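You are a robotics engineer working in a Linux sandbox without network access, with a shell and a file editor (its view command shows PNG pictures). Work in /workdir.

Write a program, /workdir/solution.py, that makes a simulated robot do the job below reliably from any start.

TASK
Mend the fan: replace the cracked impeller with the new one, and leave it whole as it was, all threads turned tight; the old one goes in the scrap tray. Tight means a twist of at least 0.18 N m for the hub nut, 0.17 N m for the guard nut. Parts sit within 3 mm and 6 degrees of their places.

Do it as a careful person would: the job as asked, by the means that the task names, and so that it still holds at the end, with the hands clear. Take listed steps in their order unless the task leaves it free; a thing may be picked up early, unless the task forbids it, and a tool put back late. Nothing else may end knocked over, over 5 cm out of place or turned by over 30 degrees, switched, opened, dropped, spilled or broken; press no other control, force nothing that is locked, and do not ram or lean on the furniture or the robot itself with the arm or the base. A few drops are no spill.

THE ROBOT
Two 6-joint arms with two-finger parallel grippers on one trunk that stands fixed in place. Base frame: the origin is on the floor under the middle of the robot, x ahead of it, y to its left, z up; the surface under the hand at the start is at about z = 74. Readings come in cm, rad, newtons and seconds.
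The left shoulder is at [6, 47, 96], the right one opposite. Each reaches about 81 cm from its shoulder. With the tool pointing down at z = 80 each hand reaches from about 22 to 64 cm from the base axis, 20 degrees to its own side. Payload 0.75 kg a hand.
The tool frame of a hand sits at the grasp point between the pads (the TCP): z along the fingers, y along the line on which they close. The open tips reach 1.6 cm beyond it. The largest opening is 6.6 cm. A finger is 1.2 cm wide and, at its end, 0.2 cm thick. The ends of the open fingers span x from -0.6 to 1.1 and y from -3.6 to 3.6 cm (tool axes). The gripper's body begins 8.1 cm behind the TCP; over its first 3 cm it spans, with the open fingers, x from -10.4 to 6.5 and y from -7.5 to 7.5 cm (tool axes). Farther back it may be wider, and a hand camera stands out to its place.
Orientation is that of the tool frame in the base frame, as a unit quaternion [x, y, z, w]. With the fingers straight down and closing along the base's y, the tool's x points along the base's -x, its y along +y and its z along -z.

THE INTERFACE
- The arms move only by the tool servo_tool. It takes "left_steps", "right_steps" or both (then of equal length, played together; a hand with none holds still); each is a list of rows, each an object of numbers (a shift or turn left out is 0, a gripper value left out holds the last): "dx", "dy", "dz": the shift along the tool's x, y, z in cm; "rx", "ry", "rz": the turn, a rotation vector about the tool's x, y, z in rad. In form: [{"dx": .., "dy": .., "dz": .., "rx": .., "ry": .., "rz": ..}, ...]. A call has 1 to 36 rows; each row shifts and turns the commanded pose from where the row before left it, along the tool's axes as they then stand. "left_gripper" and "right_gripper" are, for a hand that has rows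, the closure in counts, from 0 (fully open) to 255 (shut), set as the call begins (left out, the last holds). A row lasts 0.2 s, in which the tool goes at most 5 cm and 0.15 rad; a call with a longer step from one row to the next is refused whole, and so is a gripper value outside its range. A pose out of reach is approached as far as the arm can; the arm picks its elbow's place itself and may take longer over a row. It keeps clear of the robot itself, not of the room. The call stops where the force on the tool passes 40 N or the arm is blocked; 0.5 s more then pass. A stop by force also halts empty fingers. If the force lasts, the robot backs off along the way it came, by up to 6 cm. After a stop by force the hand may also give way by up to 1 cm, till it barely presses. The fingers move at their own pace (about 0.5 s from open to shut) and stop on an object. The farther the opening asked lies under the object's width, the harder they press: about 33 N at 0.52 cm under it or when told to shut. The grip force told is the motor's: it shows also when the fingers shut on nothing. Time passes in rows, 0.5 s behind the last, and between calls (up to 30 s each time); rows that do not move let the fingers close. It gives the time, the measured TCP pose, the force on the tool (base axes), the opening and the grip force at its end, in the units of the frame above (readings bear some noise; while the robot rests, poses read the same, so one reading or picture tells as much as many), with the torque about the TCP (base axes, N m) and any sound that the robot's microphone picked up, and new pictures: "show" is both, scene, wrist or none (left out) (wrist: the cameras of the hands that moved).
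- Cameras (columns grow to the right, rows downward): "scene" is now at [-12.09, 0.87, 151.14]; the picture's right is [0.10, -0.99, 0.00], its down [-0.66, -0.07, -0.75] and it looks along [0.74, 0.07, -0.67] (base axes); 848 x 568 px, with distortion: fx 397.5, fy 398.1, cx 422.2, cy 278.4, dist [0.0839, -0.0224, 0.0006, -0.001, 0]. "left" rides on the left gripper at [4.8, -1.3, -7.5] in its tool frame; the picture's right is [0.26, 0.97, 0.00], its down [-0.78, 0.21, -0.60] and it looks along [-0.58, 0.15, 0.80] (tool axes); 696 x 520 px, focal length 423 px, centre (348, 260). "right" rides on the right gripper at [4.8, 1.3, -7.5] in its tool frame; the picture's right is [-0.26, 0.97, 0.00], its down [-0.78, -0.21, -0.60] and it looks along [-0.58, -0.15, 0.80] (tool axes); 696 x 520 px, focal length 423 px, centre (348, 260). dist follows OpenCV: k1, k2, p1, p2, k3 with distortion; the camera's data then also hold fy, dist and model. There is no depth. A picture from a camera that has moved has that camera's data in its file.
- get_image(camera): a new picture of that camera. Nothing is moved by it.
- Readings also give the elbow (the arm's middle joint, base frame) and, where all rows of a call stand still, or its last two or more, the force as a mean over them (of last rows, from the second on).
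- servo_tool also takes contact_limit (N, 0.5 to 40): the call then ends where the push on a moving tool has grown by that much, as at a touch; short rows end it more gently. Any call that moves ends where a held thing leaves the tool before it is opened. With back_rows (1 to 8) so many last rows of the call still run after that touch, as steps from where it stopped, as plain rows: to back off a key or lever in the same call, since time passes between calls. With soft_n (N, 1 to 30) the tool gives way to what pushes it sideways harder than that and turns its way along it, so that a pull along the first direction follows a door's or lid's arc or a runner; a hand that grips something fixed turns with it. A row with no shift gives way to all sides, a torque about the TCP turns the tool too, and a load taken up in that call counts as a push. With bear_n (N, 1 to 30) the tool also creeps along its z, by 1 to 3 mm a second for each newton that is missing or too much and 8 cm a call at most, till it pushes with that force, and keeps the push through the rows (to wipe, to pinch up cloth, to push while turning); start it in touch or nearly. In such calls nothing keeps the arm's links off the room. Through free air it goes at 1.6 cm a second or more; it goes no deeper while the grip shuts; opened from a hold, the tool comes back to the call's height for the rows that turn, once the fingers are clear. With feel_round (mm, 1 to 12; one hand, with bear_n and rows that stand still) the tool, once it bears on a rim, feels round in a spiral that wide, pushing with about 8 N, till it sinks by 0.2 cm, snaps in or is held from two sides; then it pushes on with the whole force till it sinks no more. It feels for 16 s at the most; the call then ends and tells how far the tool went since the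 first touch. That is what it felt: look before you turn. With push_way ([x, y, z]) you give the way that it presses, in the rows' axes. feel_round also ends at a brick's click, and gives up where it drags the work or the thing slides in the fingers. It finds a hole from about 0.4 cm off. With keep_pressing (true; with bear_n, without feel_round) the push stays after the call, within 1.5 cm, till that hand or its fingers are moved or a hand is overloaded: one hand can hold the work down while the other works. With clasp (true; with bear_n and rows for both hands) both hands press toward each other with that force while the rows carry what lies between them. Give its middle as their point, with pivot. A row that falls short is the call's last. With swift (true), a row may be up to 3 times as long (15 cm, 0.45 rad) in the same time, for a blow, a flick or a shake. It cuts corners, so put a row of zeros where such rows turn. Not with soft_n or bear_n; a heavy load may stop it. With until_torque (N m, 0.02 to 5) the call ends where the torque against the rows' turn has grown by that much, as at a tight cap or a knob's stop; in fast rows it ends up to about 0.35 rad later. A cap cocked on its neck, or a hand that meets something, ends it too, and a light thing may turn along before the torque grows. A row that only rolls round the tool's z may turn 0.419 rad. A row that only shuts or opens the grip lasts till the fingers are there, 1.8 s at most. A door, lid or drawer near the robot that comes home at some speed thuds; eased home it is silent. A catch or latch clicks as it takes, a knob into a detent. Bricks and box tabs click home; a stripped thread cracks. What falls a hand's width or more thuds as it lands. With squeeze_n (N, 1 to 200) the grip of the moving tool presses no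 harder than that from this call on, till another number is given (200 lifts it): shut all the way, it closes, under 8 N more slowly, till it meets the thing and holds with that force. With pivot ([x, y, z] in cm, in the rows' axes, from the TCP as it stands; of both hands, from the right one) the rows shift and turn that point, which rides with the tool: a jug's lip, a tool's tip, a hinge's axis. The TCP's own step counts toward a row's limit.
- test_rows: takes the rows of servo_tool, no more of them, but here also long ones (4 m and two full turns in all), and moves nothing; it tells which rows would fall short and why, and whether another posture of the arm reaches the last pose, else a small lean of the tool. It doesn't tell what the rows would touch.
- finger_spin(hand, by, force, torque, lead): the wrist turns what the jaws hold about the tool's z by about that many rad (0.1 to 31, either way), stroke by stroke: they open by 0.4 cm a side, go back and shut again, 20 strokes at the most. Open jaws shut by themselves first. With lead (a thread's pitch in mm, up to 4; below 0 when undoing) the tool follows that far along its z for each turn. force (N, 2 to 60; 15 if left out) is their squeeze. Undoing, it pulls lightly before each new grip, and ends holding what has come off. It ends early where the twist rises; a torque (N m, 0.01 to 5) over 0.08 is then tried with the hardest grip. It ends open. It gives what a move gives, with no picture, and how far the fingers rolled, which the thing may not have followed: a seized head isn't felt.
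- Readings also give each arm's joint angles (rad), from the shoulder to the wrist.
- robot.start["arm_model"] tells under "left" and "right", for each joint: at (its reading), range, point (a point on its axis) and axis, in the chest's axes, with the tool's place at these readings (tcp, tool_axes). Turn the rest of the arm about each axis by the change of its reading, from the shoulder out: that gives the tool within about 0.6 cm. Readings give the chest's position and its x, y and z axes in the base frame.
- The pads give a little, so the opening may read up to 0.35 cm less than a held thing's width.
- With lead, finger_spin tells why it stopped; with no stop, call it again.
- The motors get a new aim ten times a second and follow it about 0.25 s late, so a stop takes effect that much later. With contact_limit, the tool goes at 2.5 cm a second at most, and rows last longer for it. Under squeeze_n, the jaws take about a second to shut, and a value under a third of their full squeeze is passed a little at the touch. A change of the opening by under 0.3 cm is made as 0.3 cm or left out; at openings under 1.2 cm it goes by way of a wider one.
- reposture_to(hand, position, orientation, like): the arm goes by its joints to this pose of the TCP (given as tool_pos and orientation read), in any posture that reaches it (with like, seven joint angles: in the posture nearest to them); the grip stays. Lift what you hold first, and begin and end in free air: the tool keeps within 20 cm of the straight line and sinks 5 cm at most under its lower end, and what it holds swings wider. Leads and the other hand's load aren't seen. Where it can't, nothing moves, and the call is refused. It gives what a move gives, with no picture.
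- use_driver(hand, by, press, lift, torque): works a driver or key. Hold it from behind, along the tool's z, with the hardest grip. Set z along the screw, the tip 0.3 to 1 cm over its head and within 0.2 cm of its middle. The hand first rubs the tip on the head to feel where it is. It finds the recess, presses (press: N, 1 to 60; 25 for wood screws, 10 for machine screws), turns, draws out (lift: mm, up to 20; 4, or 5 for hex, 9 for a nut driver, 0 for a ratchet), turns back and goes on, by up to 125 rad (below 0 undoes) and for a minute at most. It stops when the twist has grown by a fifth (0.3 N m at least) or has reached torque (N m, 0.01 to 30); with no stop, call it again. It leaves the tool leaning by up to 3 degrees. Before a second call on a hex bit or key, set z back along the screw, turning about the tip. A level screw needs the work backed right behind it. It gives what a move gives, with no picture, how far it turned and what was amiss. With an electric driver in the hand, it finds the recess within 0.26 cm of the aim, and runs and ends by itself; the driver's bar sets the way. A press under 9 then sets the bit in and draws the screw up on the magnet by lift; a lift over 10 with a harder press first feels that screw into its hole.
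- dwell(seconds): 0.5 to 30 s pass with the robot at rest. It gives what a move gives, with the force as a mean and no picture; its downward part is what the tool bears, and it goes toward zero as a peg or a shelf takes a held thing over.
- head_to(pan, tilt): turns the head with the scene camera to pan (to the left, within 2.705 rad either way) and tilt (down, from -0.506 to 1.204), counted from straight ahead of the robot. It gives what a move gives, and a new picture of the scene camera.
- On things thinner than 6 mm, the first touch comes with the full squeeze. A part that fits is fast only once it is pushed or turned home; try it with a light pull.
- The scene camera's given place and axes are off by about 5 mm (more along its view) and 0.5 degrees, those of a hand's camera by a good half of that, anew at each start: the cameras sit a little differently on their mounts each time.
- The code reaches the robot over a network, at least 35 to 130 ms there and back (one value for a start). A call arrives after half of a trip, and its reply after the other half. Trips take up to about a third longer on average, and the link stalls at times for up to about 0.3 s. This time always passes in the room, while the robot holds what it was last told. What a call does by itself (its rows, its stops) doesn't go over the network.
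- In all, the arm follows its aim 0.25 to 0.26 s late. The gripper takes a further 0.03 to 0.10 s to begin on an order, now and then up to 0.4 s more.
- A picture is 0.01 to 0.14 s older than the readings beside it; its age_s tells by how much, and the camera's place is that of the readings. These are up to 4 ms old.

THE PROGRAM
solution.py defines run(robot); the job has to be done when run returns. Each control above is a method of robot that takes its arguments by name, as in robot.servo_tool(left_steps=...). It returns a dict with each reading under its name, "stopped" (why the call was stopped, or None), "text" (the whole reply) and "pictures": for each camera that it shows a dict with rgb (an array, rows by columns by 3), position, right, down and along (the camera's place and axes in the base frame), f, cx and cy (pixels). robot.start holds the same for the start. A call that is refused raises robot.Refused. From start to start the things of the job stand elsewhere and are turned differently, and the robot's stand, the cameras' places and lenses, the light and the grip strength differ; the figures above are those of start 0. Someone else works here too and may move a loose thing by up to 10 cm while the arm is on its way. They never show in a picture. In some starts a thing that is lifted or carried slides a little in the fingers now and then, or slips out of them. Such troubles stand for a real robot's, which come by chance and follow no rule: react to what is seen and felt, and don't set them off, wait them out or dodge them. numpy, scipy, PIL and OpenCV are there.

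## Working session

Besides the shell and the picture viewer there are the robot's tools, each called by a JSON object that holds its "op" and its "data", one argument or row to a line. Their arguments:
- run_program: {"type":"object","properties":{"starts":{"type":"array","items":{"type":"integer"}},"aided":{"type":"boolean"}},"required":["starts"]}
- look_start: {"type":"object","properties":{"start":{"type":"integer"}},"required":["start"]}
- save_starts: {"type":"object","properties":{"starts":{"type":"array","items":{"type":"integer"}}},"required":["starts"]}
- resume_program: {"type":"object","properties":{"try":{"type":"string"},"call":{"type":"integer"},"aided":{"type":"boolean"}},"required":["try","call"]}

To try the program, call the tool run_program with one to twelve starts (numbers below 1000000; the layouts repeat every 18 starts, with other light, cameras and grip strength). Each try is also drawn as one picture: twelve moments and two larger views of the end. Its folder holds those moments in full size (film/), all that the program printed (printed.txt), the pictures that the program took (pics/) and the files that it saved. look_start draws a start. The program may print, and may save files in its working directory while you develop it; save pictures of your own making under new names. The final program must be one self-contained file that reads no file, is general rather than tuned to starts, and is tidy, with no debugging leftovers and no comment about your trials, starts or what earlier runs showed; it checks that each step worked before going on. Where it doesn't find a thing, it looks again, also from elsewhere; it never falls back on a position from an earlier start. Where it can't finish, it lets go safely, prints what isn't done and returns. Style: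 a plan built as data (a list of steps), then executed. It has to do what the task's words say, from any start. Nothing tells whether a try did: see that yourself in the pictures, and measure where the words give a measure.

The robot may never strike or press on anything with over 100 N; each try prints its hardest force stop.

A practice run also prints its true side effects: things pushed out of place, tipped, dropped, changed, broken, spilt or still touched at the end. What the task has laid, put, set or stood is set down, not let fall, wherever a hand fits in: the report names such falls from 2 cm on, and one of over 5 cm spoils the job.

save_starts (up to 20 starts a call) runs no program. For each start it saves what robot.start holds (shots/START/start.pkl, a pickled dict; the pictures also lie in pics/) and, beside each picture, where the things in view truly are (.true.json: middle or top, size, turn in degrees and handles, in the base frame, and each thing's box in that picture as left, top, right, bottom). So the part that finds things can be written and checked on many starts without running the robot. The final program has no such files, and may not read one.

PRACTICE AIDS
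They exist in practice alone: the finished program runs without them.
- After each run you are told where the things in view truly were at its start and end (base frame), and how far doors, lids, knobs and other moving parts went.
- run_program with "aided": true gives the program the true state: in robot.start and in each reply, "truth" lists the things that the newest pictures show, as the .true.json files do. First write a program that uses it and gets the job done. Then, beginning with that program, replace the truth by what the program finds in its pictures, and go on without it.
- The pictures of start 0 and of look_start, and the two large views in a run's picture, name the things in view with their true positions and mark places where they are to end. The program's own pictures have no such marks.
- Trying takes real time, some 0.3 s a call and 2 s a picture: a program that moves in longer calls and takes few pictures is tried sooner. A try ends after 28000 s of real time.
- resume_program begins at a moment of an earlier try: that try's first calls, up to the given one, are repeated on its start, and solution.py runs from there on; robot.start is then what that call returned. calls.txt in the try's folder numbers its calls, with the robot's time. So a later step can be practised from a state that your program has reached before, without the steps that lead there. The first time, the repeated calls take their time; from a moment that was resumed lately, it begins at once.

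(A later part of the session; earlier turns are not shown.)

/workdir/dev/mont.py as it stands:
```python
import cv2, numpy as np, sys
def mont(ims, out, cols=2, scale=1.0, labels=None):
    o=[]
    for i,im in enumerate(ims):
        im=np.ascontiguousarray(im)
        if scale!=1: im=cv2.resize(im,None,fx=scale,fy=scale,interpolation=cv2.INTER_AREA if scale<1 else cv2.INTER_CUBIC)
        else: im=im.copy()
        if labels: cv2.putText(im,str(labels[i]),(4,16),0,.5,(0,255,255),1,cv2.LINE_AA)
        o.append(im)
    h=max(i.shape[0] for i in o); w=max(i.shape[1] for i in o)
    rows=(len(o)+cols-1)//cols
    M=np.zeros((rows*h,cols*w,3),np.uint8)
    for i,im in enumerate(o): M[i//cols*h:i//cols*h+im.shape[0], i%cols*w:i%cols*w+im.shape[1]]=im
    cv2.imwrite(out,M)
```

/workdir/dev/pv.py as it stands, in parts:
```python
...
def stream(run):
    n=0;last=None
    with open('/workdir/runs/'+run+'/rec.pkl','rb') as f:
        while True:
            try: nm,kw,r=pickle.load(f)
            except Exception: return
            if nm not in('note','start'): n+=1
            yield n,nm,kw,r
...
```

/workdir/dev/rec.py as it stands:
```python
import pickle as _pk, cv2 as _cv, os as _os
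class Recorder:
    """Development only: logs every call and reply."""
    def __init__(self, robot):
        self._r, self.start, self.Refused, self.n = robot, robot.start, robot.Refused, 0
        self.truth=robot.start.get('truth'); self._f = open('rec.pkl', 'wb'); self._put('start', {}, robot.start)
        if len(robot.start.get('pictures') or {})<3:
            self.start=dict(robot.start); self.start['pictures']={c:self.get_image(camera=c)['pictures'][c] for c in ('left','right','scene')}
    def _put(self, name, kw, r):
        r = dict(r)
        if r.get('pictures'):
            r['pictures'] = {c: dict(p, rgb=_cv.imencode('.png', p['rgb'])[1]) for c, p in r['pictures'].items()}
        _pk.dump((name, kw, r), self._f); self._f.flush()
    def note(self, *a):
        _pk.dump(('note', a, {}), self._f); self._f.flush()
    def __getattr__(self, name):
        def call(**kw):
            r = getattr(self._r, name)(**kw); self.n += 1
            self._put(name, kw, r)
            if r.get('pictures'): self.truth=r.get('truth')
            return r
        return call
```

View /workdir/v/a.png

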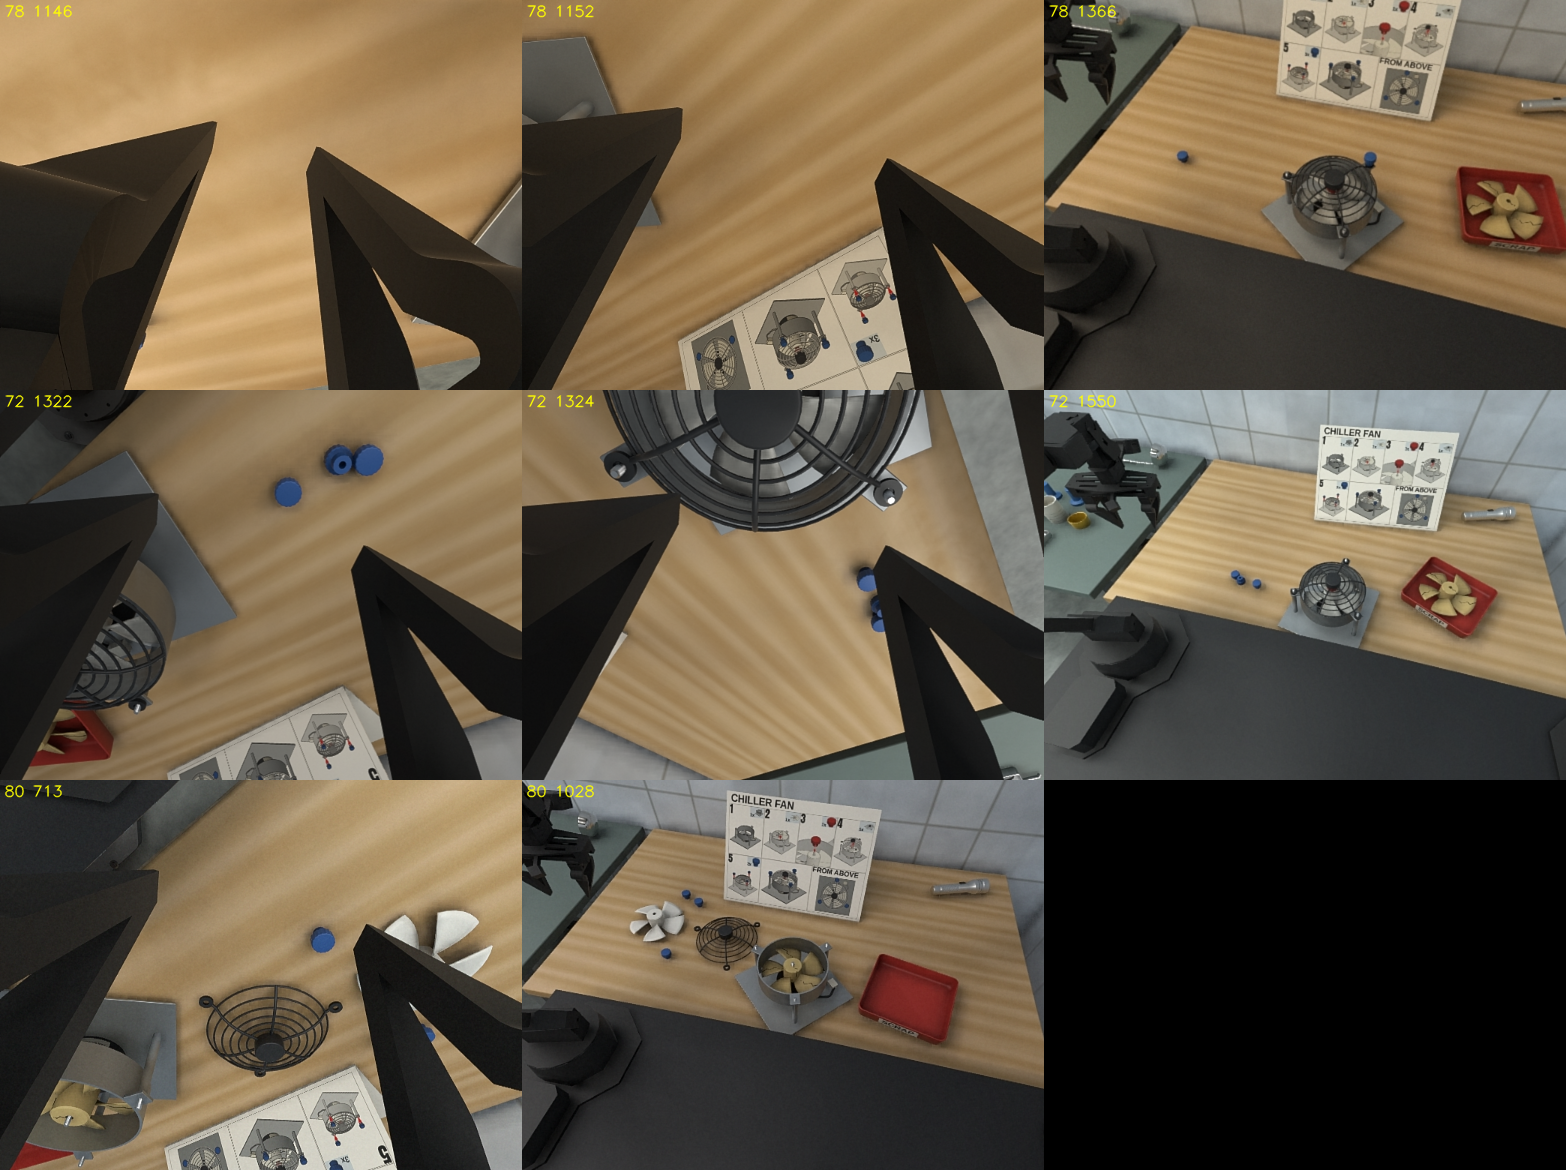

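```bash
cd /workdir && cat > /tmp/tr.py <<'E'
import sys; sys.path.insert(0,'/workdir/dev')
from pv import *
for run,name,lo in (('062_start78','guard nut',330),('062_start80','hub nut',690)):
    seen={}
    for n,nm,kw,r in stream(run):
        if n>=lo and r.get('pictures') and r.get('truth'):
            for t in r['truth']:
                if t['name']==name and 'centre' in t and t['centre'][2]<77:
                    k=tuple(round(x) for x in t['centre']); seen.setdefault(k,[n,n,t['tilt']])[1]=n
    print(run,seen)
E
python3 /tmp/tr.py; grep "DROP\|!! fit\|heard" runs/062_start78/log.txt | cut -c1-150 | head -20; grep -A3 "let_go" runs/062_start78/log.txt | grep "sight" | cut -c1-200
```

```text
062_start78 {(55, 31, 75): [330, 341, 68], (53, 24, 75): [371, 905, 0], (54, 30, 75): [424, 905, 0], (40, 49, 75): [475, 1395, 0], (51, 20, 75): [912, 976, 0], (48, 22, 75): [912, 1007, 68], (51, 20, 77): [981, 981, 1], (37, 7, 76): [987, 1389, 180], (52, 24, 75): [1035, 1083, 68], (51, 25, 77): [1088, 1088, 1]}
062_start80 {(-15, 6, 6): [711, 726, 57]}
  423.7 #315         REPLY None ['heard: thud, thud'] p [47.95 18.12 93.55] F [ 0.7 -0.3  0.5] w 2.90
  424.6 #316         DROP guard nut0 [47.91 18.16 93.55]
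  424.6 #316         !! hover Trouble('DROP guard nut0') 
  828.5 #557         REPLY None ['heard: thud'] p [48.56 24.62 94.02] F [-2.3  2.1 -0.8] w 3.39
  829.4 #558         DROP hub nut [48.6  24.59 94.03]
  829.4 #558         !! hover Trouble('DROP hub nut') 
 1359.1 #907     REPLY None ['heard: thud'] p [49.64 38.46 95.43] F [ 2.8 -0.7  0.1] w 4.38
 1360.7 #908     DROP guard [49.61 38.4  95.41]
 1360.7 #908     !! bring Trouble('DROP guard') 
 1440.5 #957         !! fit guard nut sup 0.00 n2 [51.69 28.19 73.51]@-100
 1486.9 #983     REPLY None ['heard: thud'] p [48.02 16.28 93.47] F [-1.4  1.8 -0.8] w 2.90
 1487.9 #984     DROP guard nut0 [47.97 16.34 93.5 ]
 1487.9 #984     !! start_thread Trouble('DROP guard nut0') 
 1755.4 #1146         !! fit guard nut sup 0.00 n8 [52.47 34.33 72.8 ]@99
  600.6 #424         sight  L guard nut1 30 (0)  = sup 1.00 n32 [53.88 30.25 73.8 ]@99 ang 2147 slack 2267 headerr 1 true [54.0, 30.1, 75.1] y8.0 t0 off [ 0.59 -0.47  4.49]
  689.6 #475         sight  L guard nut2 30 (0)  = sup 1.00 n32 [39.84 49.03 73.73]@140 ang 2026 slack 2266 headerr 1 true [39.9, 49.0, 75.1] y49.0 t0 off [ 0.38 -0.64  5.39]
  742.4 #512         sight  L guard 30 (-0.10,-0.05,0,0.05,0.10)  = sup 0.81 n326 [57.76 50.56 73.84]@20 true [58.7, 51.0, 76.1] y-71.0 t0 off [-0.98 -0.29  6.18]
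 1063.4 #708     sight  R cracked impeller 30 (-0.10,-0.05,0,0.05,0.10)  = sup 0.94 n171 [ 44.63 -23.87  74.76]@-23 true [44.3, -23.9, 76.4] y-132.0 t0 off [-1.24  0.86  6.22]
 1147.6 #764       sight  L new impeller 30 (-0.10,-0.05,0,0.05,0.10)  = sup 0.82 n175 [33.49 10.96 80.  ]@-156 true [33.7, 11.0, 81.8] y93.0 t0 off [-0.34 -1.03  6.29]
 1434.1 #955       sight  L guard 30 (-0.10,-0.05,0,0.05,0.10)  = sup 0.83 n328 [33.24 11.03 84.16]@-34 true [34.3, 10.5, 86.3] y-125.0 t0 off [-1.07 -0.26  6.66]
```

```bash
cd /workdir && for s in 81 80 84 76; do f=runs/062_start$s/log.txt; echo "== $s"; grep -n "!!.*\(stopped\|bears\|slipped\)" $f | head -3 | cut -d: -f1 | while read n; do head -$n $f | grep "axis.*hold" | tail -1 | sed 's/array//g; s/  */ /g' | cut -c1-230; head -$n $f | grep -v "stops so far" | tail -4 | sed 's/  */ /g' | cut -c1-170; echo; done; done
```

```text
== 81
 463.2 #339 = [29.67 22.88 74.52]@145 ang 2267 slack 2267 headerr 16 true [31.4, 23.0, 75.2] y39.0 t93 axis [ 0.72 -0.69 -0.01] hold (([ 0.84, -0.49, 0.23]), ([-0.18, -0.5 , -0.84]))
 476.6 #343 settle L [33.07 23.91 78.58]@145 0.20 = miss [ 0.11 0.02 -0.15] lag [-0.01 0.33 -0.69]
 476.6 #344 sight L guard nut0 = sup 0.89 n74 [31.22 23.24 75.4 ]@171 ang 2267 slack 2267 headerr 42 true [31.4, 23.0, 75.2] y39.0 t93 off [1.65 0.25 3.43]
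 476.6 #344 centre L guard nut0 1.25 0.12 -2.80 None 
 483.0 #346 !! settle Trouble('the left hand bears on something') 

 503.6 #357 = [29.2 22.83 73.91]@128 ang 2267 slack 2267 headerr -1 true [31.4, 23.0, 75.2] y39.0 t93 axis [ 0.71 -0.7 -0.01] hold (([ 0.84, -0.49, 0.23]), ([-0.18, -0.5 , -0.85]))
 517.0 #361 settle L [33.03 23.94 78.53]@145 0.20 = miss [ 0.11 -0.03 0.06] lag [ 0.11 0.19 -0.66]
 517.0 #362 sight L guard nut0 = sup 0.88 n74 [31.24 23.25 75.39]@104 ang 2267 slack 2267 headerr -25 true [31.4, 23.0, 75.2] y39.0 t93 off [1.54 0.11 3.24]
 517.0 #362 centre L guard nut0 1.25 0.12 -2.80 None 
 523.2 #364 !! settle Trouble('the left hand bears on something') 

 543.8 #375 = [30.01 23.02 75.21]@115 ang 2267 slack 2267 headerr -14 true [31.4, 23.0, 75.2] y39.0 t93 axis [ 0.68 -0.71 -0.19] hold (([ 0.79, -0.45, 0.42]), ([-0.11, -0.46, -0.88]))
 566.5 #383 centre L guard nut0 1.25 0.12 -2.80 None 
 573.1 #385 settle L [32.54 23.04 76.41]@-32 0.12 = miss [-0.19 -0.15 -0.2 ] lag [-0.37 0.05 -1.25]
 573.1 #386 sight L guard nut0 = sup 0.87 n65 [31.05 23.59 75.23]@104 ang 2267 slack 2267 headerr -25 true [31.4, 23.0, 75.2] y39.0 t93 off [-2.02 0.13 0.9 ]
 576.8 #387 !! settle Trouble('the left hand bears on something') 

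== 80
 609.8 #418 = [24.59 45.34 76.04]@0 ang 2026 slack 2266 headerr 110 true [24.7, 46.4, 75.1] y160.0 t180 axis [-0.02 -0. -1. ] hold (([-0.26, -0.45, 0.86]), ([-0.27, 0.44, -0.85]))
 627.0 #425 centre L guard nut2 1.25 0.12 -2.80 None 
 633.1 #427 settle L [24.81 46.11 75.67]@120 0.12 = miss [-0.04 0.1 -0.17] lag [-0.27 0.55 -0.74]
 633.1 #428 sight L guard nut2 = sup 0.80 n60 [24.69 46.67 76.36]@-0 ang 2026 slack 2266 headerr 110 true [24.7, 46.4, 75.1] y160.0 t180 off [ 0.83 0.19 -0.06]
 637.7 #430 !! settle Trouble('the left arm was stopped: stopped in row 5 (left hand): the force on the tool passed its limit at 41 N (the readings are from after the sto

 672.6 #443 = [24.26 45.43 76.07]@-0 ang 2026 slack 2266 headerr 110 true [24.7, 46.4, 75.1] y160.0 t180 axis [-0.01 -0. -1. ] hold (([-0.26, 0.45, 0.86]), ([-0.27, -0.45, -0.85]))
 702.8 #456 sight L guard nut2 = sup 0.85 n60 [25.45 45.89 76.48]@-0 ang 2026 slack 2266 headerr 110 true [24.7, 46.4, 75.1] y160.0 t180 off [ 0.63 0.11 -0.2 ]
 708.9 #458 settle L [25.7 46.35 75.77]@-119 0.12 = miss [-0.03 0.15 -0.17] lag [-0.17 0.81 -0.57]
 708.9 #459 sight L guard nut2 = sup 0.90 n60 [25.47 45.91 76.49]@-0 ang 2026 slack 2266 headerr 110 true [24.7, 46.4, 75.1] y160.0 t180 off [ 0.62 0.09 -0.24]
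 710.5 #460 !! settle Trouble('the left arm was stopped: stopped in row 5 (left hand): the force on the tool passed its limit at 42 N (the readings are from after the sto

 745.7 #473 = [24.26 45.41 76.04]@0 ang 2026 slack 2266 headerr 110 true [24.7, 46.4, 75.1] y160.0 t180 axis [-0.01 -0. -1. ] hold (([-0.37, -0.21, 0.9 ]), ([-0.38, 0.21, -0.9 ]))
 771.6 #485 sight L guard nut2 = sup 0.88 n60 [24.7 46.34 76.34]@0 ang 2026 slack 2266 headerr 110 true [24.7, 46.4, 75.1] y160.0 t180 off [ 0.52 0.15 -0.27]
 777.8 #487 settle L [25.07 46.13 75.69]@150 0.12 = miss [ 0.08 0.07 -0.15] lag [ 0.61 0.12 -0.81]
 777.8 #488 sight L guard nut2 = sup 0.88 n60 [24.72 46.36 76.33]@0 ang 2026 slack 2266 headerr 110 true [24.7, 46.4, 75.1] y160.0 t180 off [ 0.57 0.12 -0.25]
 779.4 #489 !! settle Trouble('the left arm was stopped: stopped in row 5 (left hand): the force on the tool passed its limit at 42 N (the readings are from after the sto

== 84
 1062.4 #683 = [47.79 40.89 73.48]@100 ang 2266 slack 2266 headerr 24 true [47.5, 41.4, 75.1] y-14.0 t0 axis [0. 0. 1.] hold None
 1242.7 #801 sight_load L = sup 0.80 n152 held [-0.27 -0.01 4.73]@-7 tilt 2.8 w 4.17
 1247.3 #804 lower L 6 0.30 4 [-0.02 -0.05 -1. ] = True p [32.96 9.55 84.85] F [-6.8 11.4 27.1] w 4.17
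 1247.3 #805 sight_load L = sup 0.82 n153 held [-0.29 0. 4.71]@-7 tilt 2.8 w 4.17
 1255.6 #812 !! lower Trouble('the left arm was stopped: stopped in row 1 (left hand): the force on the tool passed its limit at 44 N (the readings are from after the sto

 1062.4 #683 = [47.79 40.89 73.48]@100 ang 2266 slack 2266 headerr 24 true [47.5, 41.4, 75.1] y-14.0 t0 axis [0. 0. 1.] hold None
 1305.8 #853 sight_load L = sup 0.85 n145 held [-0.66 -0.03 3.78]@-7 tilt 2.8 w 4.17
 1310.4 #856 lower L 6 0.30 4 [-0.02 -0.05 -1. ] = True p [33.45 9.48 83.88] F [-8.5 14. 33.2] w 4.17
 1310.4 #857 sight_load L = sup 0.81 n145 held [-0.66 -0.03 3.79]@-7 tilt 2.7 w 4.17
 1312.0 #858 !! push_home Trouble('the left arm was stopped: stopped in row 4 (left hand): the force on the tool passed its limit at 42 N (the readings are from after the

== 76
 504.7 #355 = [46.25 33.09 74.96]@105 ang 2147 slack 2267 headerr 14 true [46.1, 31.8, 75.2] y1.0 t93 axis [ 0.17 -0.99 -0.01] hold (([ 0.81, -0.47, -0.36]), ([-0.52, 0.28, -0.8 ]))
 524.4 #363 centre L guard nut1 1.25 0.12 -2.80 None 
 530.5 #365 settle L [46.89 30.62 75.63]@88 0.12 = miss [-0.17 -0.35 -0.47] lag [-0.84 -0.49 -0.89]
 530.5 #366 sight L guard nut1 = sup 0.99 n65 [45.86 32.74 74.74]@99 ang 2147 slack 2267 headerr 8 true [46.1, 31.8, 75.2] y1.0 t93 off [0.98 0.03 2.33]
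 533.6 #367 !! settle Trouble('the left hand bears on something') 

 1915.6 #1195 = [54.95 27.95 73.82]@100 ang 2147 slack 2267 headerr -25 true [54.3, 27.7, 75.1] y35.0 t0 axis [-0.01 -0.01 1. ] hold None
 2066.2 #1281 sight_load L = sup 0.96 n25 held [-0.1 0.03 2.94]@145 tilt 1.9 w 2.35
 2066.2 #1281 = True
 2068.2 #1282 REPLY stopped in row 7 (left hand): the held thing left the tool; the commanded pose is now the measured one ['heard: thud\nstopped in row 7 (left hand): th
 2068.2 #1282 !! travel Trouble('the guard nut slipped out of the fingers') 

 2094.2 #1293 = [24.19 51.84 75.84]@-0 ang 2026 slack 2266 headerr -155 true [24.2, 51.5, 75.1] y65.0 t180 axis [ 0. 0.02 -1. ] hold (([-0.26, 0.45, 0.86]), ([-0.25, -0.43, -0.87]))
 2123.4 #1306 sight L guard nut2 = sup 0.79 n60 [23.69 51.9 75.63]@-2 ang 2026 slack 2266 headerr -157 true [24.2, 51.5, 75.1] y65.0 t180 off [ 0.91 -0.07 -0.13]
 2129.5 #1308 settle L [23.96 52.42 74.97]@-120 0.12 = miss [-0.08 -0.17 -0.13] lag [-0.55 -0.43 -0.81]
 2129.5 #1309 sight L guard nut2 = sup 0.88 n60 [23.71 51.92 75.66]@-3 ang 2026 slack 2266 headerr -158 true [24.2, 51.5, 75.1] y65.0 t180 off [ 0.92 -0.03 -0.13]
 2131.1 #1310 !! settle Trouble('the left arm was stopped: stopped in row 5 (left hand): the force on the tool passed its limit at 42 N (the readings are from after the s
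```

```bash
cd /workdir && wc -l src/* && cat mk2.sh
```

```text
    73 src/p1_geometry.py
   299 src/p2_vision.py
   189 src/p3_shapes.py
   281 src/p4_hand.py
   135 src/p5_survey.py
   483 src/p6_bench.py
   620 src/p7_job.py
  2080 total
#!/bin/bash
# mk2.sh [-r RUN/state.pkl] [-s STOP] [extra.py] : development build;  mk2.sh final : the real file
cd /workdir
real() { first=1; for f in src/p[1-9]*.py; do [ $first = 1 ] || printf '\n\n'; first=0; cat $f; done; }
if [ "$1" = final ]; then real > solution.py; else
R=None; S=None
while getopts r:s: o; do case $o in r) R="'$OPTARG'";; s) S=$OPTARG;; esac; done; shift $((OPTIND-1))
{ cat dev/rec.py; real; echo "RESUME, STOP = $R, $S"; cat dev/wrap.py "$@"; } > solution.py; fi
python3 -c "import solution"
```

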